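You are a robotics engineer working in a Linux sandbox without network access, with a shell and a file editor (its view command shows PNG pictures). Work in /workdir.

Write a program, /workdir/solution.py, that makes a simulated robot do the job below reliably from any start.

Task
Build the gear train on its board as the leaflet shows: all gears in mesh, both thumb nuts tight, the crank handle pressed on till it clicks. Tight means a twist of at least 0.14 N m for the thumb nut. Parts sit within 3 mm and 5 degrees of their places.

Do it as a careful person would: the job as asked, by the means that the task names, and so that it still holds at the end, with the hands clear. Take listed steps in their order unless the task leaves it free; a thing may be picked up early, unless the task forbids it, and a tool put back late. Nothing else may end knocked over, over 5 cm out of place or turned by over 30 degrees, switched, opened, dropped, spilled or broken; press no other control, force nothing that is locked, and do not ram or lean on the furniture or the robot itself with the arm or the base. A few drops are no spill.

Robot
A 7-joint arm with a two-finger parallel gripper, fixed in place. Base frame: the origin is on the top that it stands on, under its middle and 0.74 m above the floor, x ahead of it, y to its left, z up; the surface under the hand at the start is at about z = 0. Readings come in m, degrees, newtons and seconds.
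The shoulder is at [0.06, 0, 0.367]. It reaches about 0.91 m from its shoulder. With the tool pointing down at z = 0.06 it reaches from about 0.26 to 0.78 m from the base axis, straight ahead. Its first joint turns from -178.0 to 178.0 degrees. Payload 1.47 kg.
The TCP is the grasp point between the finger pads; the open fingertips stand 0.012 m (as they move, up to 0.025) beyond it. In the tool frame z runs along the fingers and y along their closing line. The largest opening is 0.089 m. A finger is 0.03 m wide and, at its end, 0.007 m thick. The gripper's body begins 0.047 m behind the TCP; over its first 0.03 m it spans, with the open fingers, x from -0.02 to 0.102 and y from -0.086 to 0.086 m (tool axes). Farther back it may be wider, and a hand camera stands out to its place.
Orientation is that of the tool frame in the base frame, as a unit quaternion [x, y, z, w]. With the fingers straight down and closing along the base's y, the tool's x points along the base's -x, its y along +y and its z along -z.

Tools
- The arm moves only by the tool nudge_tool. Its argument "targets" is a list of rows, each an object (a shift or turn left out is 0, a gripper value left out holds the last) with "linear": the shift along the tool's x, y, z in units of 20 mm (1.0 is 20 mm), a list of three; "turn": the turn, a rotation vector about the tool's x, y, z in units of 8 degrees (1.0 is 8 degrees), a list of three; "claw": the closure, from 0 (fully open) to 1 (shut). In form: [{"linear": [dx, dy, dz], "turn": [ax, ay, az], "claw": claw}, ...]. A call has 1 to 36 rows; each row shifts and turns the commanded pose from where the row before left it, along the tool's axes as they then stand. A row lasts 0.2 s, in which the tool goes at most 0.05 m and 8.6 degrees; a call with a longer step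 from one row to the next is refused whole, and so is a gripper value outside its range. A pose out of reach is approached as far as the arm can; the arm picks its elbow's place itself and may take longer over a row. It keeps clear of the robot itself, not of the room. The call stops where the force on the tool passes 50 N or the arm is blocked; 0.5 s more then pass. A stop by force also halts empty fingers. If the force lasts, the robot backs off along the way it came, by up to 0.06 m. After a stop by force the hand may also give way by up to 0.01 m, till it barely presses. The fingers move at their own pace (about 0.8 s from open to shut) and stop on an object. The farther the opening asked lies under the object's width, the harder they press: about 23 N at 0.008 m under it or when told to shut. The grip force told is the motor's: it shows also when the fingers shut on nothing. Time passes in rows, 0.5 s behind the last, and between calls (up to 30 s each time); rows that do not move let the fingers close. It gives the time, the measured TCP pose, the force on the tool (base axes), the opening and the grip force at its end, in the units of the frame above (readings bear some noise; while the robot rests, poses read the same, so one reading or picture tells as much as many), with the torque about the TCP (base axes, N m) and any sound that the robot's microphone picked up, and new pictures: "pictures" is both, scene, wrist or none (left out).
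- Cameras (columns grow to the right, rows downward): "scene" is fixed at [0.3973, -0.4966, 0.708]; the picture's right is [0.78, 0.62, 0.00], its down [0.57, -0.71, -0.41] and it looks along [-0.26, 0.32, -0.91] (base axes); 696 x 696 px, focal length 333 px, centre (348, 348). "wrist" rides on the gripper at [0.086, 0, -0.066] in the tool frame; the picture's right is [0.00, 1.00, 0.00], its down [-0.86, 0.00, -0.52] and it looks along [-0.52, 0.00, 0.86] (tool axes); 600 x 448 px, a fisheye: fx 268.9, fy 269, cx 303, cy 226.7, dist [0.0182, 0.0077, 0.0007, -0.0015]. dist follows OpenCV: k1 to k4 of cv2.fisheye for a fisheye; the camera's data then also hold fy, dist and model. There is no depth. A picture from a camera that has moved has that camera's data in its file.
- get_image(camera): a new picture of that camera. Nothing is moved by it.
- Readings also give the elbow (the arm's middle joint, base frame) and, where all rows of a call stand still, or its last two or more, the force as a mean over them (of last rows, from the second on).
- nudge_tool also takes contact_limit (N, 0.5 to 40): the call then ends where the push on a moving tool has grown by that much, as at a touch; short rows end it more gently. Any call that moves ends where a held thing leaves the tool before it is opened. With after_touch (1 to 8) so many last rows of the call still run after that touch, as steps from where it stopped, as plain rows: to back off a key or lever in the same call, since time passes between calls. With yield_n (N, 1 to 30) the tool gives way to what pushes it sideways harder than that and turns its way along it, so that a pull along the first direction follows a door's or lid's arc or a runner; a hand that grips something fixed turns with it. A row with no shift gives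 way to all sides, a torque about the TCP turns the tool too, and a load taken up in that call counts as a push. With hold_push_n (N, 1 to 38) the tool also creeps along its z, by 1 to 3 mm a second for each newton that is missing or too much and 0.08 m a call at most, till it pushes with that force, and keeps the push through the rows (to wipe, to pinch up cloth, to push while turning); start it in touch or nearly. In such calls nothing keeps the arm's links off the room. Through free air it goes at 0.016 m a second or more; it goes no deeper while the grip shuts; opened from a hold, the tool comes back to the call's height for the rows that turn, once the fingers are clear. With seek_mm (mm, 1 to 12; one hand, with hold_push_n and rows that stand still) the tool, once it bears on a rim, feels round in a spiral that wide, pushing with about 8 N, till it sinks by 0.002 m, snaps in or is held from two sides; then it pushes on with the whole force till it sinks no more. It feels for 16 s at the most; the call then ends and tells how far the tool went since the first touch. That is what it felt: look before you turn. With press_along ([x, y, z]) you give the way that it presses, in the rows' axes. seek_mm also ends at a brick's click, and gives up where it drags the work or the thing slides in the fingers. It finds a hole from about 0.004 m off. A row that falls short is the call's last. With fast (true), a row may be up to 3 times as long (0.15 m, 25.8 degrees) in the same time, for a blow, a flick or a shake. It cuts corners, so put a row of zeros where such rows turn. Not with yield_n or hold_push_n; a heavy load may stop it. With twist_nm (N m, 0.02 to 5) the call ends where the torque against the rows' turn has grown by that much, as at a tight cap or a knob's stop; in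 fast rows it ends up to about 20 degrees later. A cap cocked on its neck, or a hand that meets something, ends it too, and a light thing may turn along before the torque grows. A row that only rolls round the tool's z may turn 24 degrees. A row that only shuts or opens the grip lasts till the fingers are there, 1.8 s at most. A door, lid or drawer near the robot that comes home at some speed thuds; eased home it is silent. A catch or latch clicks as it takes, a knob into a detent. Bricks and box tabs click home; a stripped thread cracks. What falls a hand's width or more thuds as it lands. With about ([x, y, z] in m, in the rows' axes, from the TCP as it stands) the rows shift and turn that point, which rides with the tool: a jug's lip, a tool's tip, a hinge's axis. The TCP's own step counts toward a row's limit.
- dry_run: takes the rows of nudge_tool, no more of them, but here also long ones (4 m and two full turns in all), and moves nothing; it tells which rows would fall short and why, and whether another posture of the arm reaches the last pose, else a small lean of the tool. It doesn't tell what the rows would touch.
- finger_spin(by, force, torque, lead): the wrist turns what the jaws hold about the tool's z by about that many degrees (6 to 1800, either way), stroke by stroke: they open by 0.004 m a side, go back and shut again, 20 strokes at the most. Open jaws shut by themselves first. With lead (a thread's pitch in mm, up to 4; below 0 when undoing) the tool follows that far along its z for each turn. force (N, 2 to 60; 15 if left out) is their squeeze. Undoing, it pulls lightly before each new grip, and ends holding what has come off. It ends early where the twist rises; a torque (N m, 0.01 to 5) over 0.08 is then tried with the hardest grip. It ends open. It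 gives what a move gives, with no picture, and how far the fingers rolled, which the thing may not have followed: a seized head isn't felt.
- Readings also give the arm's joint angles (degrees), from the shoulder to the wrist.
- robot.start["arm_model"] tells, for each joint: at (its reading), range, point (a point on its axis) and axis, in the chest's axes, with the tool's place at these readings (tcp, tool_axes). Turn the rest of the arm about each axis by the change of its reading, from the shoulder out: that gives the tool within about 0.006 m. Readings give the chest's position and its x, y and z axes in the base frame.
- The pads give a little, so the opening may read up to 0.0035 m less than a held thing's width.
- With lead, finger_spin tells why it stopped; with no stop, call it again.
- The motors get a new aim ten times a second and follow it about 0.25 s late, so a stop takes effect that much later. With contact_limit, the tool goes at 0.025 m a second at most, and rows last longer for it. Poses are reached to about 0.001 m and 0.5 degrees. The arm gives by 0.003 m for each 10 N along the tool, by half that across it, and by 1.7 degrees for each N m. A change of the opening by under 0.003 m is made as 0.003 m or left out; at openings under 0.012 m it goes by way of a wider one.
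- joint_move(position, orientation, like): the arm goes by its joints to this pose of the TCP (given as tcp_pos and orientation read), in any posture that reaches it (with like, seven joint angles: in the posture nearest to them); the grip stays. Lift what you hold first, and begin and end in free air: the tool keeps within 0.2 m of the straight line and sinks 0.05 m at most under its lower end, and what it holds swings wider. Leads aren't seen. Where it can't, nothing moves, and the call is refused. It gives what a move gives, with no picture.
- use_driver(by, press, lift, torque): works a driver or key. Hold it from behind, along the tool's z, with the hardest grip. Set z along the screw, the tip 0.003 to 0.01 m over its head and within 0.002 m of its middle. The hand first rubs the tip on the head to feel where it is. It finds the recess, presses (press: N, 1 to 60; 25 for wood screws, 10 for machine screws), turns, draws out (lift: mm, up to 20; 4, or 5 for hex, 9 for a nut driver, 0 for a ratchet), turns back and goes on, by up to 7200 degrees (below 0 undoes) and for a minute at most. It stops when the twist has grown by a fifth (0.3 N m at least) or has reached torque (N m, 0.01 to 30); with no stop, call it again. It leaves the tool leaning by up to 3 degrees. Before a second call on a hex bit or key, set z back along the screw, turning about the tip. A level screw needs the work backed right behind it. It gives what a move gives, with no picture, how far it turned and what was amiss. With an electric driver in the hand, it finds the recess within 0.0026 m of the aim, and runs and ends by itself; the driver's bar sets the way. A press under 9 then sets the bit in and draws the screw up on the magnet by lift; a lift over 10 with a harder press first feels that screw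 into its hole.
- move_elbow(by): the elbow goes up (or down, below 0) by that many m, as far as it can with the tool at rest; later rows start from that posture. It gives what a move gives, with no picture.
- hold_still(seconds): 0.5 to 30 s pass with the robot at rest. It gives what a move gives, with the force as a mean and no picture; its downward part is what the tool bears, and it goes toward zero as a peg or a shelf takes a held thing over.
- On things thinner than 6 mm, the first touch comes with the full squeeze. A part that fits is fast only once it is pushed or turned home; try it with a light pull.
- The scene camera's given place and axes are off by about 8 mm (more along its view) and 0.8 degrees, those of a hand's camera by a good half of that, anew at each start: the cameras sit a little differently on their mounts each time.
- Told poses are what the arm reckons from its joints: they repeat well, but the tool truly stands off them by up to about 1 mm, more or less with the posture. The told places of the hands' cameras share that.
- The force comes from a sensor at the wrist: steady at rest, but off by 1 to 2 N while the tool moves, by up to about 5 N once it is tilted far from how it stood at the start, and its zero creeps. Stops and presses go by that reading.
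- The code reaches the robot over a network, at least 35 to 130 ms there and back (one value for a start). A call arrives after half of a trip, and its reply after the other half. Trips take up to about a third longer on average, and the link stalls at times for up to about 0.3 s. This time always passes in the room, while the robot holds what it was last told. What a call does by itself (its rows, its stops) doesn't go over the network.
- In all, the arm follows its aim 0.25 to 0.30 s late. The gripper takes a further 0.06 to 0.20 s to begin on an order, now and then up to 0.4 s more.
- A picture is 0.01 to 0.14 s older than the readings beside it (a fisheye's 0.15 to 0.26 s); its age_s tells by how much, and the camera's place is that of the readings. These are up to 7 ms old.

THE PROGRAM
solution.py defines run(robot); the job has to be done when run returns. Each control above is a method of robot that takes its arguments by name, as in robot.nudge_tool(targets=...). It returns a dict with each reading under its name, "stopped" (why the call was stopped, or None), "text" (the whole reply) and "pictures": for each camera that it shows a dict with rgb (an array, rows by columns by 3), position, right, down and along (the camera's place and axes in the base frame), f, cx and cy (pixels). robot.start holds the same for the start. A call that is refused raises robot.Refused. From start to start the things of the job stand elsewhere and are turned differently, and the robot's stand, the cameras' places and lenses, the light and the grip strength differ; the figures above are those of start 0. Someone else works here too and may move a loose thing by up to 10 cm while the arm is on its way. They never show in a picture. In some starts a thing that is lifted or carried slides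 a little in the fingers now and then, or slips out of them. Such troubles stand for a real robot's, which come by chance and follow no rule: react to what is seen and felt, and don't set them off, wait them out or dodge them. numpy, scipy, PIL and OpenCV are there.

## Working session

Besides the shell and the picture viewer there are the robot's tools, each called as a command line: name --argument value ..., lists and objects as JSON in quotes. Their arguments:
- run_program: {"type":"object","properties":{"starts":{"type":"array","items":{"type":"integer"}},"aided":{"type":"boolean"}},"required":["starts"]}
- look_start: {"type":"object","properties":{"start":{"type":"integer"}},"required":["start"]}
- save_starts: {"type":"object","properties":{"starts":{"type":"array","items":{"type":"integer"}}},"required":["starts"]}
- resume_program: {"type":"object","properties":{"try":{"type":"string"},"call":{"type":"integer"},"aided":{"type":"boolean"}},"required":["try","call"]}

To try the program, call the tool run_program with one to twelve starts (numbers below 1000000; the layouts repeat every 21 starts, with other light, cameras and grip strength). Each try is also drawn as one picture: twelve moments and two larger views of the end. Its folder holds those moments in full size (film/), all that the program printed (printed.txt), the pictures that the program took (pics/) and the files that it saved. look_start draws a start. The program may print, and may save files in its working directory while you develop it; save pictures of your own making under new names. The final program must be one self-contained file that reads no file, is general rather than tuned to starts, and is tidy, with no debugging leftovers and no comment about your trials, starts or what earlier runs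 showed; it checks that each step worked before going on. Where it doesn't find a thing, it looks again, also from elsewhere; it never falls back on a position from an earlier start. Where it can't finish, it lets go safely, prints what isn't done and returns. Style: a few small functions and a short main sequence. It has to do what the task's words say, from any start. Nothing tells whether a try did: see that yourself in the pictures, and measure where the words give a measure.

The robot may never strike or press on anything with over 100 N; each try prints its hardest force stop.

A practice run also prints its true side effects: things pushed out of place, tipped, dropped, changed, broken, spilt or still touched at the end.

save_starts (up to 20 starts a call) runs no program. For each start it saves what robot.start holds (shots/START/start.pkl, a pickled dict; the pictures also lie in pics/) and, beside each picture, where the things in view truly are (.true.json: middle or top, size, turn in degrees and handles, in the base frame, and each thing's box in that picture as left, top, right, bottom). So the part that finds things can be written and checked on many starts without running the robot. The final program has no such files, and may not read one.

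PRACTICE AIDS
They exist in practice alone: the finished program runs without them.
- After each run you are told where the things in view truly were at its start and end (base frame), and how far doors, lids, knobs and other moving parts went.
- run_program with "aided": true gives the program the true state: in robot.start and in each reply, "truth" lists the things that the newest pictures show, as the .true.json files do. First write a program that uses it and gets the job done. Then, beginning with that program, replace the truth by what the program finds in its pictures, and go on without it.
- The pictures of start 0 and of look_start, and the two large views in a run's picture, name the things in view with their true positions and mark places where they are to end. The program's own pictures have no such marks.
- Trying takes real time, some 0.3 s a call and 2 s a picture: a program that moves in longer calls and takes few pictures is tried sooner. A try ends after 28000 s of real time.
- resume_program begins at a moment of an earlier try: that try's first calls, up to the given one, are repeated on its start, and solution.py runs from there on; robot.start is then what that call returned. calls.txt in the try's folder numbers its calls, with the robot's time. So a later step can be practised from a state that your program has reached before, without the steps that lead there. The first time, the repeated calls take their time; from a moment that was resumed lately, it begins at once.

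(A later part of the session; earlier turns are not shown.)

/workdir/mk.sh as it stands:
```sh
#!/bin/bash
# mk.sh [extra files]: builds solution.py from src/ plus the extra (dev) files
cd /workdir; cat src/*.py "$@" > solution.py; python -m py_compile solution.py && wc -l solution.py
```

run_program --starts '[145,146,147,148,149,150,151,152,153,154,155,156]'

```text
start 145: the program ran to its end; ended at 1320 s after 718 calls; force stops 0; side effects: none; picture: runs/046_start145/film.png
truly, at the start (base frame, m): drive pinion middle [0.367, -0.183, 0.029], turned -150.0 degrees; double gear middle [0.451, 0.145, 0.011], turned 178.0 degrees; double gear middle [0.2, 0.022, 0.011], turned -26.0 degrees; double gear middle [0.235, 0.216, 0.011], turned -37.0 degrees; output gear middle [0.332, 0.048, 0.012], turned -169.0 degrees; short spacer middle [0.38, -0.467, 0.006], turned -30.0 degrees; short spacer middle [0.319, -0.373, 0.006], turned 47.0 degrees; medium spacer middle [0.37, -0.311, 0.012], turned 107.0 degrees; medium spacer middle [0.32, -0.692, 0.012], turned -86.0 degrees; long spacer middle [0.202, -0.772, 0.017], turned -128.0 degrees; bridge bar middle [0.283, -0.492, 0.005], turned -117.0 degrees; hand crank middle [0.397, -0.615, 0.011], turned 24.0 degrees; output pointer middle [0.106, -0.677, 0.005], turned 163.0 degrees; thumb nut middle [0.207, -0.517, 0.007], turned -115.0 degrees; thumb nut middle [0.126, -0.457, 0.007], turned -164.0 degrees; crank handle middle [0.165, -0.569, 0.009], turned -111.0 degrees
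truly, at the end (base frame, m): drive pinion middle [0.21, -0.145, 0.05], turned -89.0 degrees; double gear middle [0.21, -0.197, 0.032], turned 71.0 degrees; double gear middle [0.21, -0.25, 0.043], turned -111.0 degrees; double gear middle [0.21, -0.302, 0.055], turned -135.0 degrees; output gear middle [0.21, -0.355, 0.067], turned 91.0 degrees; bridge bar middle [0.21, -0.25, 0.071], turned -90.0 degrees; hand crank middle [0.21, -0.132, 0.079], turned 91.0 degrees; output pointer middle [0.211, -0.367, 0.073], turned -90.0 degrees; thumb nut middle [0.21, -0.303, 0.084], turned -142.0 degrees; thumb nut middle [0.21, -0.197, 0.084], turned -82.0 degrees; crank handle middle [0.21, -0.115, 0.09], turned -166.0 degrees; gear train leaflet middle [0.513, -0.214, 0.133], turned -92.0 degrees
The gear train is built.

start 146: the program ran to its end; ended at 1283 s after 675 calls; force stops 0; side effects: none; picture: runs/046_start146/film.png
truly, at the start (base frame, m): drive pinion middle [0.47, 0.096, 0.029], turned 14.0 degrees; double gear middle [0.18, 0.513, 0.011], turned 109.0 degrees; double gear middle [0.02, 0.285, 0.011], turned 4.0 degrees; double gear middle [0.017, 0.508, 0.011], turned 136.0 degrees; output gear middle [0.151, 0.331, 0.012], turned -52.0 degrees; short spacer middle [0.499, -0.071, 0.006], turned -82.0 degrees; short spacer middle [0.226, -0.034, 0.006], turned -39.0 degrees; medium spacer middle [0.412, -0.172, 0.012], turned 158.0 degrees; medium spacer middle [0.391, -0.212, 0.012], turned -144.0 degrees; long spacer middle [0.422, -0.049, 0.017], turned -171.0 degrees; bridge bar middle [0.305, 0.255, 0.005], turned 98.0 degrees; hand crank middle [0.646, 0.026, 0.011], turned 171.0 degrees; output pointer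 middle [0.625, -0.172, 0.005], turned 14.0 degrees; thumb nut middle [0.582, -0.022, 0.007], turned 17.0 degrees; thumb nut middle [0.447, -0.003, 0.007], turned 65.0 degrees; crank handle middle [0.361, -0.133, 0.009], turned 104.0 degrees
truly, at the end (base frame, m): drive pinion middle [0.18, 0.188, 0.05], turned 15.0 degrees; double gear middle [0.217, 0.15, 0.032], turned 117.0 degrees; double gear middle [0.255, 0.113, 0.043], turned -67.0 degrees; double gear middle [0.292, 0.076, 0.055], turned 91.0 degrees; output gear middle [0.329, 0.039, 0.067], turned -106.0 degrees; medium spacer middle [0.217, 0.15, 0.055], turned -70.0 degrees; bridge bar middle [0.255, 0.113, 0.071], turned -45.0 degrees; hand crank middle [0.171, 0.196, 0.079], turned 135.0 degrees; output pointer middle [0.337, 0.031, 0.073], turned -46.0 degrees; thumb nut middle [0.292, 0.076, 0.084], turned 24.0 degrees; thumb nut middle [0.217, 0.15, 0.084], turned 143.0 degrees; crank handle middle [0.159, 0.208, 0.09], turned 151.0 degrees; gear train leaflet middle [0.502, 0.312, 0.133], turned -45.0 degrees
The gear train is built.

start 147: the program ran to its end; ended at 1364 s after 701 calls; force stops 0; side effects: none; picture: runs/046_start147/film.png
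truly, at the start (base frame, m): drive pinion middle [0.41, 0.069, 0.029], turned -125.0 degrees; double gear middle [0.378, 0.309, 0.011], turned -39.0 degrees; double gear middle [0.175, 0.114, 0.011], turned -62.0 degrees; double gear middle [0.212, 0.346, 0.011], turned -172.0 degrees; output gear middle [0.334, 0.17, 0.012], turned 109.0 degrees; short spacer middle [0.331, -0.346, 0.006], turned -13.0 degrees; short spacer middle [0.418, -0.234, 0.006], turned 90.0 degrees; medium spacer middle [0.326, -0.411, 0.012], turned -156.0 degrees; medium spacer middle [0.36, -0.562, 0.012], turned 124.0 degrees; long spacer middle [0.39, -0.516, 0.017], turned -134.0 degrees; bridge bar middle [0.397, -0.105, 0.005], turned -54.0 degrees; hand crank middle [0.161, -0.638, 0.011], turned -139.0 degrees; output pointer middle [0.408, -0.453, 0.005], turned 87.0 degrees; thumb nut middle [0.191, -0.358, 0.007], turned -17.0 degrees; thumb nut middle [0.344, -0.466, 0.007], turned 66.0 degrees; crank handle middle [0.373, -0.374, 0.009], turned -126.0 degrees
truly, at the end (base frame, m): drive pinion middle [0.26, -0.045, 0.05], turned -149.0 degrees; double gear middle [0.26, -0.097, 0.032], turned -169.0 degrees; double gear middle [0.26, -0.15, 0.043], turned -172.0 degrees; double gear middle [0.26, -0.202, 0.055], turned 45.0 degrees; output gear middle [0.26, -0.256, 0.067], turned 30.0 degrees; medium spacer middle [0.26, -0.098, 0.055], turned 172.0 degrees; bridge bar middle [0.26, -0.15, 0.071], turned -90.0 degrees; hand crank middle [0.26, -0.033, 0.079], turned 91.0 degrees; output pointer middle [0.26, -0.268, 0.073], turned -90.0 degrees; thumb nut middle [0.26, -0.097, 0.084], turned 38.0 degrees; thumb nut middle [0.26, -0.203, 0.084], turned 98.0 degrees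; crank handle middle [0.259, -0.015, 0.09], turned 31.0 degrees; gear train leaflet middle [0.572, -0.147, 0.133], turned -89.0 degrees
The gear train is built.

start 148: the program ran to its end; ended at 1335 s after 712 calls; force stops 0; side effects: none; picture: runs/046_start148/film.png
truly, at the start (base frame, m): drive pinion middle [0.436, 0.17, 0.029], turned 31.0 degrees; double gear middle [0.109, 0.474, 0.011], turned -3.0 degrees; double gear middle [0.333, 0.229, 0.011], turned -59.0 degrees; double gear middle [0.036, 0.344, 0.011], turned -43.0 degrees; output gear middle [0.165, 0.299, 0.012], turned -1.0 degrees; short spacer middle [0.414, 0.121, 0.006], turned -77.0 degrees; short spacer middle [0.469, 0.108, 0.006], turned 106.0 degrees; medium spacer middle [0.526, -0.378, 0.012], turned 138.0 degrees; medium spacer middle [0.641, -0.268, 0.012], turned 176.0 degrees; long spacer middle [0.504, -0.208, 0.017], turned 7.0 degrees; bridge bar middle [0.644, -0.035, 0.005], turned -39.0 degrees; hand crank middle [0.683, -0.151, 0.011], turned -78.0 degrees; output pointer middle [0.807, -0.256, 0.005], turned 79.0 degrees; thumb nut middle [0.536, 0.043, 0.007], turned -59.0 degrees; thumb nut middle [0.58, -0.168, 0.007], turned 144.0 degrees; crank handle middle [0.563, -0.062, 0.009], turned 139.0 degrees
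truly, at the end (base frame, m): drive pinion middle [0.251, 0.117, 0.05], turned 14.0 degrees; double gear middle [0.288, 0.08, 0.032], turned -123.0 degrees; double gear middle [0.325, 0.043, 0.043], turned -128.0 degrees; double gear middle [0.362, 0.005, 0.055], turned -150.0 degrees; output gear middle [0.4, -0.032, 0.067], turned -45.0 degrees; medium spacer middle [0.288, 0.08, 0.055], turned -124.0 degrees; bridge bar middle [0.325, 0.043, 0.071], turned -45.0 degrees; hand crank middle [0.242, 0.126, 0.079], turned 134.0 degrees; output pointer middle [0.408, -0.041, 0.073], turned -45.0 degrees; thumb nut middle [0.288, 0.08, 0.084], turned -37.0 degrees; thumb nut middle [0.363, 0.005, 0.084], turned -156.0 degrees; crank handle middle [0.23, 0.138, 0.09], turned 86.0 degrees; gear train leaflet middle [0.551, 0.268, 0.133], turned -45.0 degrees
Setback: the way is barred
The gear train is built.

start 149: the program ran to its end; ended at 1509 s after 775 calls; force stops 0; side effects: none; picture: runs/046_start149/film.png
truly, at the start (base frame, m): drive pinion middle [0.373, -0.166, 0.029], turned -30.0 degrees; double gear middle [0.488, 0.08, 0.011], turned -105.0 degrees; double gear middle [0.2, -0.058, 0.011], turned -39.0 degrees; double gear middle [0.269, 0.083, 0.011], turned -21.0 degrees; output gear middle [0.338, -0.041, 0.012], turned -75.0 degrees; short spacer middle [0.281, -0.585, 0.006], turned 176.0 degrees; short spacer middle [0.233, -0.659, 0.006], turned 76.0 degrees; medium spacer middle [0.151, -0.305, 0.012], turned -170.0 degrees; medium spacer middle [0.299, -0.544, 0.012], turned -128.0 degrees; long spacer middle [0.434, -0.382, 0.017], turned -26.0 degrees; bridge bar middle [0.12, -0.491, 0.005], turned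 -96.0 degrees; hand crank middle [0.186, -0.58, 0.011], turned 153.0 degrees; output pointer middle [0.435, -0.708, 0.005], turned -110.0 degrees; thumb nut middle [0.399, -0.258, 0.007], turned -34.0 degrees; thumb nut middle [0.559, -0.587, 0.007], turned 100.0 degrees; crank handle middle [0.424, -0.483, 0.009], turned 143.0 degrees
truly, at the end (base frame, m): drive pinion middle [0.26, -0.195, 0.05], turned -29.0 degrees; double gear middle [0.26, -0.247, 0.032], turned -168.0 degrees; double gear middle [0.26, -0.3, 0.043], turned -113.0 degrees; double gear middle [0.26, -0.352, 0.055], turned -75.0 degrees; output gear middle [0.26, -0.405, 0.067], turned -150.0 degrees; bridge bar middle [0.26, -0.3, 0.071], turned -90.0 degrees; hand crank middle [0.26, -0.182, 0.079], turned 92.0 degrees; output pointer middle [0.26, -0.417, 0.073], turned -90.0 degrees; thumb nut middle [0.26, -0.247, 0.084], turned -83.0 degrees; thumb nut middle [0.26, -0.353, 0.084], turned -22.0 degrees; crank handle middle [0.259, -0.165, 0.09], turned -11.0 degrees; gear train leaflet middle [0.579, -0.314, 0.133], turned -89.0 degrees
Setback: the blue gear is not in the fingers
The gear train is built.

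start 150: the program ran to its end; ended at 1419 s after 727 calls; force stops 0; side effects: none; picture: runs/046_start150/film.png
truly, at the start (base frame, m): drive pinion middle [0.339, -0.072, 0.029], turned 83.0 degrees; double gear middle [0.398, 0.202, 0.011], turned 44.0 degrees; double gear middle [0.2, 0.056, 0.011], turned -48.0 degrees; double gear middle [0.263, 0.213, 0.011], turned 10.0 degrees; output gear middle [0.39, 0.053, 0.012], turned -93.0 degrees; short spacer middle [0.238, -0.455, 0.006], turned 3.0 degrees; short spacer middle [0.213, -0.402, 0.006], turned -77.0 degrees; medium spacer middle [0.312, -0.729, 0.012], turned 134.0 degrees; medium spacer middle [0.372, -0.497, 0.012], turned 54.0 degrees; long spacer middle [0.033, -0.233, 0.017], turned -22.0 degrees; bridge bar middle [0.345, -0.356, 0.005], turned 42.0 degrees; hand crank middle [0.313, -0.503, 0.011], turned 119.0 degrees; output pointer middle [0.052, -0.461, 0.005], turned 156.0 degrees; thumb nut middle [0.311, -0.148, 0.007], turned -131.0 degrees; thumb nut middle [0.207, -0.597, 0.007], turned -115.0 degrees; crank handle middle [0.42, -0.654, 0.009], turned -141.0 degrees
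truly, at the end (base frame, m): drive pinion middle [0.21, -0.095, 0.05], turned 92.0 degrees; double gear middle [0.21, -0.147, 0.032], turned -49.0 degrees; double gear middle [0.21, -0.2, 0.043], turned -173.0 degrees; double gear middle [0.21, -0.253, 0.055], turned -76.0 degrees; output gear middle [0.21, -0.305, 0.067], turned 151.0 degrees; medium spacer middle [0.21, -0.147, 0.055], turned 72.0 degrees; bridge bar middle [0.21, -0.2, 0.071], turned 90.0 degrees; hand crank middle [0.21, -0.083, 0.079], turned 92.0 degrees; output pointer middle [0.211, -0.317, 0.073], turned -87.0 degrees; thumb nut middle [0.21, -0.147, 0.084], turned -142.0 degrees; thumb nut middle [0.21, -0.253, 0.084], turned -83.0 degrees; crank handle middle [0.209, -0.065, 0.09], turned 58.0 degrees; gear train leaflet middle [0.521, -0.243, 0.133], turned -89.0 degrees
The gear train is built.

start 151: the program ran to its end; ended at 1362 s after 741 calls; force stops 0; side effects: none; picture: runs/046_start151/film.png
truly, at the start (base frame, m): drive pinion middle [0.372, -0.066, 0.029], turned -37.0 degrees; double gear middle [0.463, 0.185, 0.011], turned 167.0 degrees; double gear middle [0.215, 0.096, 0.011], turned -50.0 degrees; double gear middle [0.169, 0.222, 0.011], turned -58.0 degrees; output gear middle [0.401, 0.032, 0.012], turned -130.0 degrees; short spacer middle [0.281, -0.398, 0.006], turned -172.0 degrees; short spacer middle [0.194, -0.53, 0.006], turned -98.0 degrees; medium spacer middle [0.403, -0.428, 0.012], turned -76.0 degrees; medium spacer middle [0.198, -0.667, 0.012], turned -79.0 degrees; long spacer middle [0.154, -0.265, 0.017], turned 5.0 degrees; bridge bar middle [0.406, -0.234, 0.005], turned -54.0 degrees; hand crank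 middle [0.007, -0.277, 0.011], turned -172.0 degrees; output pointer middle [0.222, -0.739, 0.005], turned -71.0 degrees; thumb nut middle [0.348, -0.46, 0.007], turned -26.0 degrees; thumb nut middle [0.413, -0.334, 0.007], turned 130.0 degrees; crank handle middle [0.212, -0.43, 0.009], turned -90.0 degrees
truly, at the end (base frame, m): drive pinion middle [0.26, -0.095, 0.05], turned -27.0 degrees; double gear middle [0.26, -0.147, 0.032], turned 70.0 degrees; double gear middle [0.26, -0.2, 0.043], turned -171.0 degrees; double gear middle [0.26, -0.252, 0.055], turned -136.0 degrees; output gear middle [0.26, -0.305, 0.067], turned -150.0 degrees; medium spacer middle [0.26, -0.147, 0.055], turned -65.0 degrees; bridge bar middle [0.26, -0.2, 0.071], turned -90.0 degrees; hand crank middle [0.26, -0.082, 0.079], turned 93.0 degrees; output pointer middle [0.26, -0.317, 0.073], turned -90.0 degrees; thumb nut middle [0.26, -0.253, 0.084], turned 36.0 degrees; thumb nut middle [0.26, -0.147, 0.084], turned 157.0 degrees; crank handle middle [0.259, -0.065, 0.09], turned -167.0 degrees; gear train leaflet middle [0.577, -0.213, 0.133], turned -91.0 degrees
The gear train is built.

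start 152: the program ran to its end; ended at 1366 s after 722 calls; force stops 0; side effects: none; picture: runs/046_start152/film.png
truly, at the start (base frame, m): drive pinion middle [0.364, -0.352, 0.029], turned -10.0 degrees; double gear middle [0.395, 0.059, 0.011], turned -169.0 degrees; double gear middle [0.381, -0.124, 0.011], turned -8.0 degrees; double gear middle [0.27, 0.157, 0.011], turned -30.0 degrees; output gear middle [0.381, -0.241, 0.012], turned -168.0 degrees; short spacer middle [0.303, -0.758, 0.006], turned -14.0 degrees; short spacer middle [0.322, -0.58, 0.006], turned 120.0 degrees; medium spacer middle [0.251, -0.761, 0.012], turned 90.0 degrees; medium spacer middle [0.342, -0.69, 0.012], turned -17.0 degrees; long spacer middle [0.424, -0.32, 0.017], turned -64.0 degrees; bridge bar middle [0.153, -0.312, 0.005], turned 75.0 degrees; hand crank middle [0.351, -0.477, 0.011], turned 86.0 degrees; output pointer middle [0.395, -0.585, 0.005], turned -28.0 degrees; thumb nut middle [0.301, -0.529, 0.007], turned 128.0 degrees; thumb nut middle [0.267, -0.655, 0.007], turned 170.0 degrees; crank handle middle [0.176, -0.558, 0.009], turned -107.0 degrees
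truly, at the end (base frame, m): drive pinion middle [0.26, -0.195, 0.05], turned 30.0 degrees; double gear middle [0.26, -0.247, 0.032], turned 133.0 degrees; double gear middle [0.26, -0.3, 0.043], turned -53.0 degrees; double gear middle [0.26, -0.352, 0.055], turned -135.0 degrees; output gear middle [0.26, -0.405, 0.067], turned 150.0 degrees; bridge bar middle [0.26, -0.3, 0.071], turned 90.0 degrees; hand crank middle [0.26, -0.182, 0.079], turned 90.0 degrees; output pointer middle [0.261, -0.417, 0.073], turned -90.0 degrees; thumb nut middle [0.26, -0.247, 0.084], turned 157.0 degrees; thumb nut middle [0.26, -0.353, 0.084], turned -143.0 degrees; crank handle middle [0.26, -0.165, 0.09], turned -72.0 degrees; gear train leaflet middle [0.578, -0.308, 0.133], turned -90.0 degrees
The gear train is built.

start 153: the program ran to its end; ended at 1352 s after 737 calls; force stops 0; side effects: none; picture: runs/046_start153/film.png
truly, at the start (base frame, m): drive pinion middle [0.373, 0.119, 0.029], turned -161.0 degrees; double gear middle [0.464, 0.278, 0.011], turned 116.0 degrees; double gear middle [0.17, 0.12, 0.011], turned -37.0 degrees; double gear middle [0.205, 0.289, 0.011], turned -55.0 degrees; output gear middle [0.406, 0.012, 0.012], turned 172.0 degrees; short spacer middle [0.383, -0.462, 0.006], turned 128.0 degrees; short spacer middle [0.39, -0.358, 0.006], turned -112.0 degrees; medium spacer middle [0.166, -0.103, 0.012], turned -110.0 degrees; medium spacer middle [0.139, -0.169, 0.012], turned -147.0 degrees; long spacer middle [0.364, -0.212, 0.017], turned -153.0 degrees; bridge bar middle [0.4, -0.289, 0.005], turned 24.0 degrees; hand crank middle [0.418, -0.098, 0.011], turned 164.0 degrees; output pointer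 middle [0.436, -0.182, 0.005], turned -97.0 degrees; thumb nut middle [0.395, -0.532, 0.007], turned -39.0 degrees; thumb nut middle [0.211, -0.444, 0.007], turned 113.0 degrees; crank handle middle [0.285, -0.383, 0.009], turned -68.0 degrees
truly, at the end (base frame, m): drive pinion middle [0.26, -0.045, 0.05], turned 151.0 degrees; double gear middle [0.26, -0.097, 0.032], turned 11.0 degrees; double gear middle [0.26, -0.15, 0.043], turned -53.0 degrees; double gear middle [0.26, -0.202, 0.055], turned 165.0 degrees; output gear middle [0.26, -0.255, 0.067], turned 150.0 degrees; medium spacer middle [0.26, -0.097, 0.055], turned -71.0 degrees; bridge bar middle [0.26, -0.15, 0.071], turned -90.0 degrees; hand crank middle [0.26, -0.033, 0.079], turned 91.0 degrees; output pointer middle [0.26, -0.267, 0.073], turned -90.0 degrees; thumb nut middle [0.26, -0.203, 0.084], turned -21.0 degrees; thumb nut middle [0.26, -0.097, 0.084], turned 158.0 degrees; crank handle middle [0.26, -0.015, 0.09], turned -101.0 degrees; gear train leaflet middle [0.579, -0.15, 0.133], turned -90.0 degrees
The gear train is built.

start 154: the program ran to its end; ended at 1453 s after 791 calls; force stops 0; side effects: none; picture: runs/046_start154/film.png
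truly, at the start (base frame, m): drive pinion middle [0.379, 0.289, 0.029], turned 168.0 degrees; double gear middle [0.478, 0.708, 0.011], turned -32.0 degrees; double gear middle [0.173, 0.549, 0.011], turned -26.0 degrees; double gear middle [0.187, 0.71, 0.011], turned 37.0 degrees; output gear middle [0.417, 0.553, 0.012], turned -104.0 degrees; short spacer middle [0.26, -0.042, 0.006], turned 127.0 degrees; short spacer middle [0.442, 0.057, 0.006], turned 56.0 degrees; medium spacer middle [0.322, 0.067, 0.012], turned -120.0 degrees; medium spacer middle [0.373, 0.12, 0.012], turned 3.0 degrees; long spacer middle [0.429, -0.166, 0.017], turned -83.0 degrees; bridge bar middle [0.049, 0.273, 0.005], turned 22.0 degrees; hand crank middle [0.413, -0.099, 0.011], turned 109.0 degrees; output pointer middle [0.378, 0.222, 0.005], turned 130.0 degrees; thumb nut middle [0.207, 0.038, 0.007], turned -76.0 degrees; thumb nut middle [0.264, -0.165, 0.007], turned 106.0 degrees; crank handle middle [0.419, 0.154, 0.009], turned 144.0 degrees
truly, at the end (base frame, m): drive pinion middle [0.26, 0.405, 0.05], turned -151.0 degrees; double gear middle [0.26, 0.353, 0.032], turned 12.0 degrees; double gear middle [0.26, 0.3, 0.043], turned -53.0 degrees; double gear middle [0.26, 0.247, 0.055], turned 45.0 degrees; output gear middle [0.26, 0.195, 0.067], turned -150.0 degrees; bridge bar middle [0.26, 0.3, 0.071], turned 90.0 degrees; hand crank middle [0.26, 0.418, 0.079], turned 89.0 degrees; output pointer middle [0.26, 0.183, 0.073], turned -90.0 degrees; thumb nut middle [0.26, 0.247, 0.084], turned -21.0 degrees; thumb nut middle [0.26, 0.353, 0.084], turned -143.0 degrees; crank handle middle [0.26, 0.435, 0.09], turned -19.0 degrees; gear train leaflet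 middle [0.579, 0.3, 0.133], turned -90.0 degrees
Setback: the medium spacer is no longer where it was
Setback: the way is barred
The gear train is built.

start 155: the program ran to its end; ended at 1329 s after 710 calls; force stops 0; side effects: none; picture: runs/046_start155/film.png
truly, at the start (base frame, m): drive pinion middle [0.354, 0.119, 0.029], turned -178.0 degrees; double gear middle [0.459, 0.275, 0.011], turned 9.0 degrees; double gear middle [0.234, 0.057, 0.011], turned -40.0 degrees; double gear middle [0.167, 0.228, 0.011], turned 103.0 degrees; output gear middle [0.395, 0.016, 0.012], turned -7.0 degrees; short spacer middle [0.216, -0.471, 0.006], turned -119.0 degrees; short spacer middle [0.445, -0.203, 0.006], turned -150.0 degrees; medium spacer middle [0.167, -0.218, 0.012], turned 174.0 degrees; medium spacer middle [0.27, -0.462, 0.012], turned 158.0 degrees; long spacer middle [0.126, -0.274, 0.017], turned -19.0 degrees; bridge bar middle [0.375, -0.235, 0.005], turned -60.0 degrees; hand crank middle [0.465, -0.566, 0.011], turned 86.0 degrees; output pointer middle [0.131, -0.618, 0.005], turned -131.0 degrees; thumb nut middle [0.428, -0.333, 0.007], turned -91.0 degrees; thumb nut middle [0.271, -0.625, 0.007], turned -67.0 degrees; crank handle middle [0.382, -0.446, 0.009], turned 83.0 degrees
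truly, at the end (base frame, m): drive pinion middle [0.26, -0.095, 0.05], turned 149.0 degrees; double gear middle [0.26, -0.147, 0.032], turned -107.0 degrees; double gear middle [0.26, -0.2, 0.043], turned -113.0 degrees; double gear middle [0.26, -0.253, 0.055], turned -15.0 degrees; output gear middle [0.26, -0.305, 0.067], turned -90.0 degrees; medium spacer middle [0.26, -0.147, 0.055], turned 173.0 degrees; bridge bar middle [0.26, -0.2, 0.071], turned -90.0 degrees; hand crank middle [0.26, -0.082, 0.079], turned 89.0 degrees; output pointer middle [0.26, -0.318, 0.073], turned -91.0 degrees; thumb nut middle [0.26, -0.147, 0.084], turned -23.0 degrees; thumb nut middle [0.26, -0.253, 0.084], turned -24.0 degrees; crank handle middle [0.26, -0.065, 0.09], turned 167.0 degrees; gear train leaflet middle [0.579, -0.199, 0.133], turned -89.0 degrees
Setback: the long spacer is no longer where it was
The gear train is built.

start 156: the program ran to its end; ended at 1372 s after 725 calls; force stops 0; side effects: none; picture: runs/046_start156/film.png
truly, at the start (base frame, m): drive pinion middle [0.302, 0.319, 0.029], turned 113.0 degrees; double gear middle [0.489, 0.3, 0.011], turned 29.0 degrees; double gear middle [0.25, 0.159, 0.011], turned -57.0 degrees; double gear middle [0.207, 0.314, 0.011], turned -161.0 degrees; output gear middle [0.415, 0.126, 0.012], turned -86.0 degrees; short spacer middle [0.388, -0.531, 0.006], turned 62.0 degrees; short spacer middle [0.42, -0.367, 0.006], turned 4.0 degrees; medium spacer middle [0.382, -0.161, 0.012], turned 82.0 degrees; medium spacer middle [0.428, -0.409, 0.012], turned 18.0 degrees; long spacer middle [0.308, -0.58, 0.017], turned -24.0 degrees; bridge bar middle [0.399, 0.026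, 0.005], turned -22.0 degrees; hand crank middle [0.055, -0.466, 0.011], turned 17.0 degrees; output pointer middle [0.167, -0.361, 0.005], turned -9.0 degrees; thumb nut middle [0.396, -0.286, 0.007], turned 40.0 degrees; thumb nut middle [0.519, -0.54, 0.007], turned -132.0 degrees; crank handle middle [0.319, -0.353, 0.009], turned 146.0 degrees
truly, at the end (base frame, m): drive pinion middle [0.26, 0.005, 0.05], turned 31.0 degrees; double gear middle [0.26, -0.047, 0.032], turned -49.0 degrees; double gear middle [0.26, -0.1, 0.043], turned -172.0 degrees; double gear middle [0.26, -0.153, 0.055], turned 45.0 degrees; output gear middle [0.26, -0.205, 0.067], turned -150.0 degrees; medium spacer middle [0.26, -0.047, 0.055], turned 49.0 degrees; bridge bar middle [0.26, -0.1, 0.071], turned -90.0 degrees; hand crank middle [0.26, 0.018, 0.079], turned 91.0 degrees; output pointer middle [0.26, -0.217, 0.073], turned -90.0 degrees; thumb nut middle [0.26, -0.047, 0.084], turned 36.0 degrees; thumb nut middle [0.26, -0.153, 0.084], turned -79.0 degrees; crank handle middle [0.26, 0.035, 0.09], turned 167.0 degrees; gear train leaflet middle [0.579, -0.1, 0.133], turned -90.0 degrees
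Setback: the green gear is not in the fingers
The gear train is built.
```

```bash
cd /workdir; grep -h "blocked" runs/04*/log.txt | sed 's/.*| //' | cut -c1-330 | sort | uniq -c; grep -l "barred" runs/04*/log.txt; head -5 runs/046_start148/calls.txt; awk '{print $4}' runs/046_start148/calls.txt | sort | uniq -c
```

```text
      1 stops so far: 1 / stopped in row 2: the arm was blocked (arm near the robot's body); the commanded pose is now the measured one
runs/044_start134/log.txt
1 0.8 s dry_run
2 4.4 s nudge_tool
3 5.6 s move_elbow
4 6.6 s nudge_tool
5 6.8 s dry_run
    105 dry_run
      1 joint_move
     19 move_elbow
    585 nudge_tool
```

View /workdir/runs/046_start154/film.png

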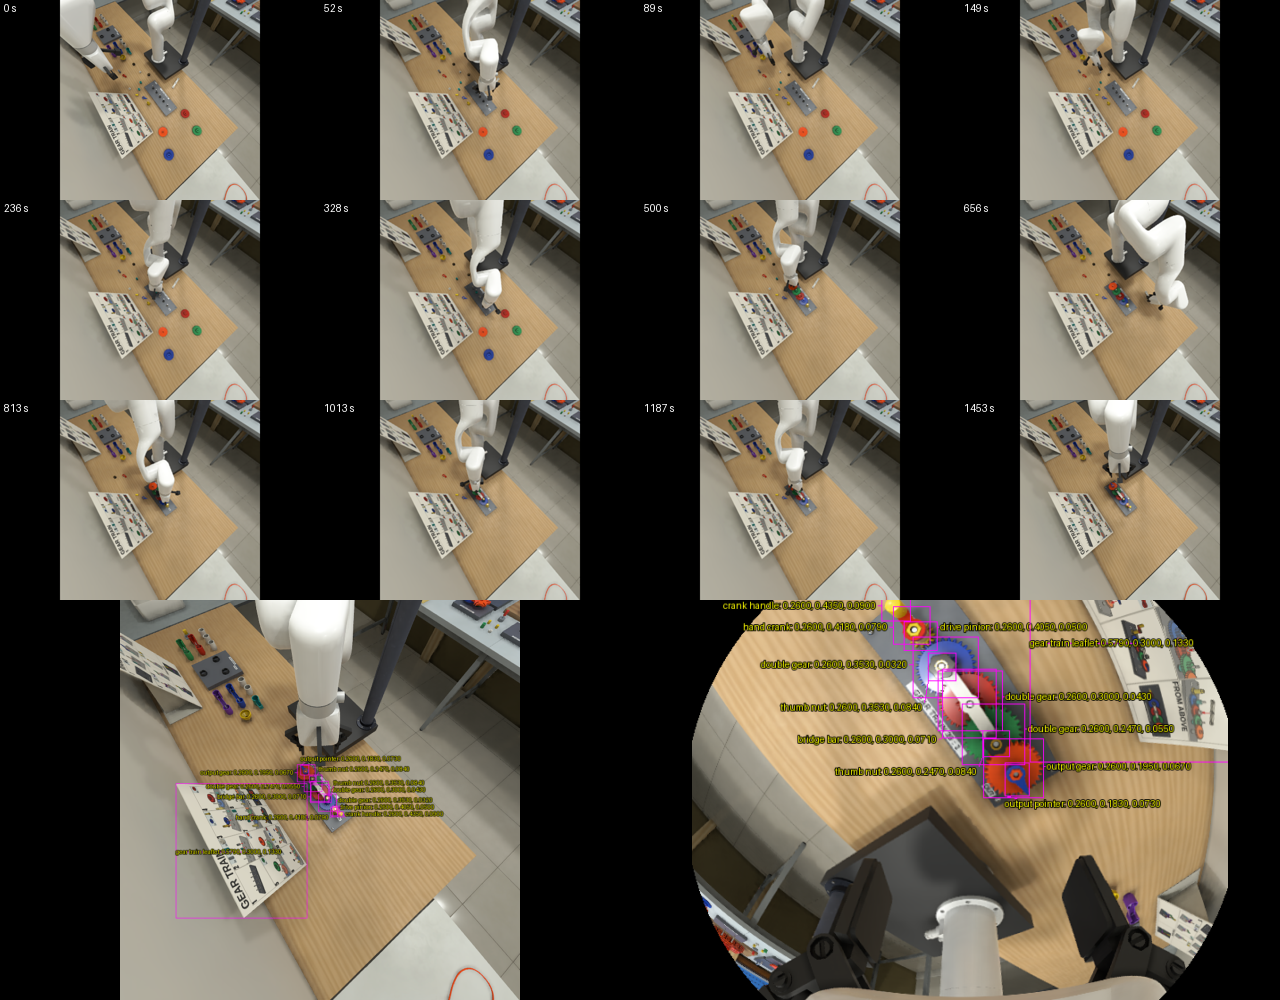

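```bash
cd /workdir && ./mk.sh devlog.py
```

```text
1801 solution.py
```

run_program --starts '[148,154]'

```text
start 148: the program ran to its end; ended at 1377 s after 740 calls; force stops 0; side effects: none; picture: runs/047_start148/film.png
truly, at the start (base frame, m): drive pinion middle [0.436, 0.17, 0.029], turned 31.0 degrees; double gear middle [0.109, 0.474, 0.011], turned -3.0 degrees; double gear middle [0.333, 0.229, 0.011], turned -59.0 degrees; double gear middle [0.036, 0.344, 0.011], turned -43.0 degrees; output gear middle [0.165, 0.299, 0.012], turned -1.0 degrees; short spacer middle [0.414, 0.121, 0.006], turned -77.0 degrees; short spacer middle [0.469, 0.108, 0.006], turned 106.0 degrees; medium spacer middle [0.526, -0.378, 0.012], turned 138.0 degrees; medium spacer middle [0.641, -0.268, 0.012], turned 176.0 degrees; long spacer middle [0.504, -0.208, 0.017], turned 7.0 degrees; bridge bar middle [0.644, -0.035, 0.005], turned -39.0 degrees; hand crank middle [0.683, -0.151, 0.011], turned -78.0 degrees; output pointer middle [0.807, -0.256, 0.005], turned 79.0 degrees; thumb nut middle [0.536, 0.043, 0.007], turned -59.0 degrees; thumb nut middle [0.58, -0.168, 0.007], turned 144.0 degrees; crank handle middle [0.563, -0.062, 0.009], turned 139.0 degrees
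truly, at the end (base frame, m): drive pinion middle [0.251, 0.117, 0.05], turned 15.0 degrees; double gear middle [0.288, 0.08, 0.032], turned -123.0 degrees; double gear middle [0.325, 0.042, 0.043], turned -129.0 degrees; double gear middle [0.362, 0.005, 0.055], turned -149.0 degrees; output gear middle [0.4, -0.032, 0.067], turned -45.0 degrees; medium spacer middle [0.288, 0.08, 0.055], turned -124.0 degrees; bridge bar middle [0.325, 0.042, 0.071], turned -45.0 degrees; hand crank middle [0.242, 0.125, 0.079], turned 135.0 degrees; output pointer middle [0.408, -0.04, 0.073], turned -45.0 degrees; thumb nut middle [0.288, 0.08, 0.084], turned -35.0 degrees; thumb nut middle [0.363, 0.005, 0.084], turned -157.0 degrees; crank handle middle [0.23, 0.137, 0.09], turned 89.0 degrees; gear train leaflet middle [0.551, 0.268, 0.133], turned -45.0 degrees
built 15 | Setback: the way is barred

start 154: the program ran to its end; ended at 1413 s after 748 calls; force stops 0; side effects: none; picture: runs/047_start154/film.png
truly, at the start (base frame, m): drive pinion middle [0.379, 0.289, 0.029], turned 168.0 degrees; double gear middle [0.478, 0.708, 0.011], turned -32.0 degrees; double gear middle [0.173, 0.549, 0.011], turned -26.0 degrees; double gear middle [0.187, 0.71, 0.011], turned 37.0 degrees; output gear middle [0.417, 0.553, 0.012], turned -104.0 degrees; short spacer middle [0.26, -0.042, 0.006], turned 127.0 degrees; short spacer middle [0.442, 0.057, 0.006], turned 56.0 degrees; medium spacer middle [0.322, 0.067, 0.012], turned -120.0 degrees; medium spacer middle [0.373, 0.12, 0.012], turned 3.0 degrees; long spacer middle [0.429, -0.166, 0.017], turned -83.0 degrees; bridge bar middle [0.049, 0.273, 0.005], turned 22.0 degrees; hand crank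 middle [0.413, -0.099, 0.011], turned 109.0 degrees; output pointer middle [0.378, 0.222, 0.005], turned 130.0 degrees; thumb nut middle [0.207, 0.038, 0.007], turned -76.0 degrees; thumb nut middle [0.264, -0.165, 0.007], turned 106.0 degrees; crank handle middle [0.419, 0.154, 0.009], turned 144.0 degrees
truly, at the end (base frame, m): drive pinion middle [0.26, 0.406, 0.05], turned -149.0 degrees; double gear middle [0.26, 0.353, 0.032], turned 11.0 degrees; double gear middle [0.26, 0.3, 0.043], turned -52.0 degrees; double gear middle [0.26, 0.247, 0.055], turned 45.0 degrees; output gear middle [0.26, 0.195, 0.067], turned -150.0 degrees; bridge bar middle [0.26, 0.3, 0.071], turned 90.0 degrees; hand crank middle [0.259, 0.418, 0.079], turned 91.0 degrees; output pointer middle [0.26, 0.183, 0.073], turned -90.0 degrees; thumb nut middle [0.26, 0.247, 0.084], turned -22.0 degrees; thumb nut middle [0.26, 0.353, 0.084], turned -143.0 degrees; crank handle middle [0.259, 0.435, 0.09], turned 13.0 degrees; gear train leaflet middle [0.579, 0.3, 0.133], turned -90.0 degrees
built 15 | Setback: the way is barred
```

```bash
cd /workdir && cp final_046.py solution.py; for s in 148 154; do grep -B9 -A12 "Setback" runs/047_start$s/log.txt | grep -v "\->" | cut -c1-420; echo ------; done
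```

```text
    elbow [ -52.   51.   53.  106.  123.  -48. -134.] [ -38.   42.   31.  102.  146.  -39. -151.] [ 0.34 -0.38 -0.44]
  located handle 0 score 0.72 share 0.89 [ 517.26 -147.97   12.85] 0.0
    hole 25.7 0.99927765
    grasp cost 1 (0, 3, 17)
    elbow [ -37.   58.   34.   86.  141.  -48. -154.] [ -34.   56.   27.   85.  149.  -46. -160.] [ 0.93 -0.77 -0.73]
    gripped t 1147.9 p [ 517.2 -148.3   36.7] e [ 1.05 -0.53 -0.47] [ 0.2  0.1 -0.4] F [0.8, -0.4, -0.1] T [0.06, 0.11, 0.01] w 16.8 27.9 q [-36, 60, 32, 86, 141, -46, -155] | mean force: [0.69, -0.47, -0.22]
  unwind [ -36.7   58.2   32.8   86.   141.4  -47.4 -154.9] True
  cannot would fall short: row 6, 7, 8, 9 (row 6: joint 7 at its end (1 is at the shoulder); short by 0.049 m and 1.0 degrees; another posture of the arm reaches the last pose)
Setback: the way is barred
    t 1152.7 p [366.2  48.4 290.4] e [ 0.    0.11 -0.4 ] [-0.2  0.1 -0.1] F [0.9, -0.4, -0.5] T [0.06, 0.13, 0.0] w 16.8 27.7 q [-70, 28, 99, 125, 148, -64, -144] | mean force: [0.54, -0.35, -0.08]
  unwind [ -70.5   28.2   99.1  124.8  148.5  -63.8 -144.1] True
    elbow [ -42.   65.   53.   90.  121.  -57. -136.] [ -23.   54.   19.   85.  158.  -45. -161.] [ 0.77 -1.12 -0.26]
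    lowered to -0.3, left 1.0 t 1165.2 p [530.7 -99.2  37.4] e [ 0.92 -0.96 -1.23] [ 0.   0.2 -0.3] F [0.8, -0.5, -0.2] T [0.07, 0.13, 0.01] w 16.8 27.8 q [-28, 58, 28, 85, 145, -45, -152] | 
STEP handle None 1 t 1168.0
  unwind [ -31.2   56.5   33.3   86.9  142.1  -48.  -149.3] True
  located crank 0 score 0.83 share 0.76 [ 682.32 -151.35   10.48] -77.79146987137474
    pressing cost 3.9695927510627884
  located handle 0 score 0.72 share 0.81 [530.13 -98.9   12.85] 0.0
    hole 25.7 0.99714226
------
    grasp cost 78 (0, -89, 25.5)
  unwind [ 29.1  -2.1 -15.1 166.4  -0.8  40.4   0. ] False
  cannot would fall short: row 9, 10, 11, 12, 13 (row 9: the arm would meet the robot's body; short by 0.015 m and 5.0 degrees; no clear posture reaches the last pose from here; it does with the tool turned by [-4.0, 14.0, 0.0] degrees about the base axes)
    grasp cost 78 (0, 91, 25.5)
  cannot would fall short: row 5, 6, 7, 8, 9 (row 5: the arm would meet the robot's body; short by 0.032 m and 1.0 degrees; no clear posture reaches the last pose from here; it does with the tool turned by [-4.0, 14.0, 0.0] degrees about the base axes)
    grasp cost 260 None
    grasp cost 23 (20, -28, 25.5)
    gripped t 663.7 p [209.7  37.9  32.1] e [ 0.52 -0.24 -0.4 ] [-0.   0.3 -0.1] F [-0.2, -0.6, 0.7] T [0.06, -0.1, -0.03] w 26.0 28.2 q [27, 15, -9, 170, 46, 18, -14] | mean force: [-0.14, -0.61, 0.9]
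Setback: the way is barred
    t 664.9 p [208.5  36.9  44.2] e [-0.06  0.75 -0.51] [-0.   0.2  0.1] F [-0.1, -0.6, 0.8] T [0.05, -0.09, -0.03] w 26.0 28.0 q [30, 10, -14, 172, 38, 20, -9] | 
    elbow [ -6.  44. -29. 108.  23.  56. -18.] [-26.  39.  -7. 109.   4.  52.  -6.] [-0.56 -0.31 -0.78]
    lowered to -0.3, left 0.5 t 676.1 p [ 447.7 -251.8   32.3] e [-0.25  0.2  -1.43] [0.2 0.  0.1] F [-0.8, -0.2, 3.5] T [0.05, -0.08, -0.04] w 26.0 28.1 q [-26, 43, -7, 108, 5, 50, -6] | 
STEP thumb nut 1 1 t 678.9
  located thumb nut 0 score 0.65 share 0.84 [ 263.23 -164.85    7.  ] -14.601866551514671
    grasp cost 5 (0, 24, 25.5)
    gripped t 693.0 p [ 262.8 -164.8   27.1] e [0.18 0.15 0.47] [-0.  -0.1 -0.2] F [-0.1, -0.5, 0.7] T [0.08, -0.04, -0.01] w 26.0 28.1 q [-38, 20, -4, 167, -12, -7, -16] | mean force: [-0.17, -0.45, 0.81]
    elbow [ 14.  15.  44. 142. -23.  29. -13.] [ 43.  11.  17. 143.  -7.  27. -24.] [-0.2 -0.3  0. ]
    in hand [0.66 0.83 0.8  0.8  0.77 0.8  0.77 0.46] [0.13 0.42 1.47] [0.09 0.15 0.12] 
    board 0.81 [-0.33  0.41 -0.02]
------
```

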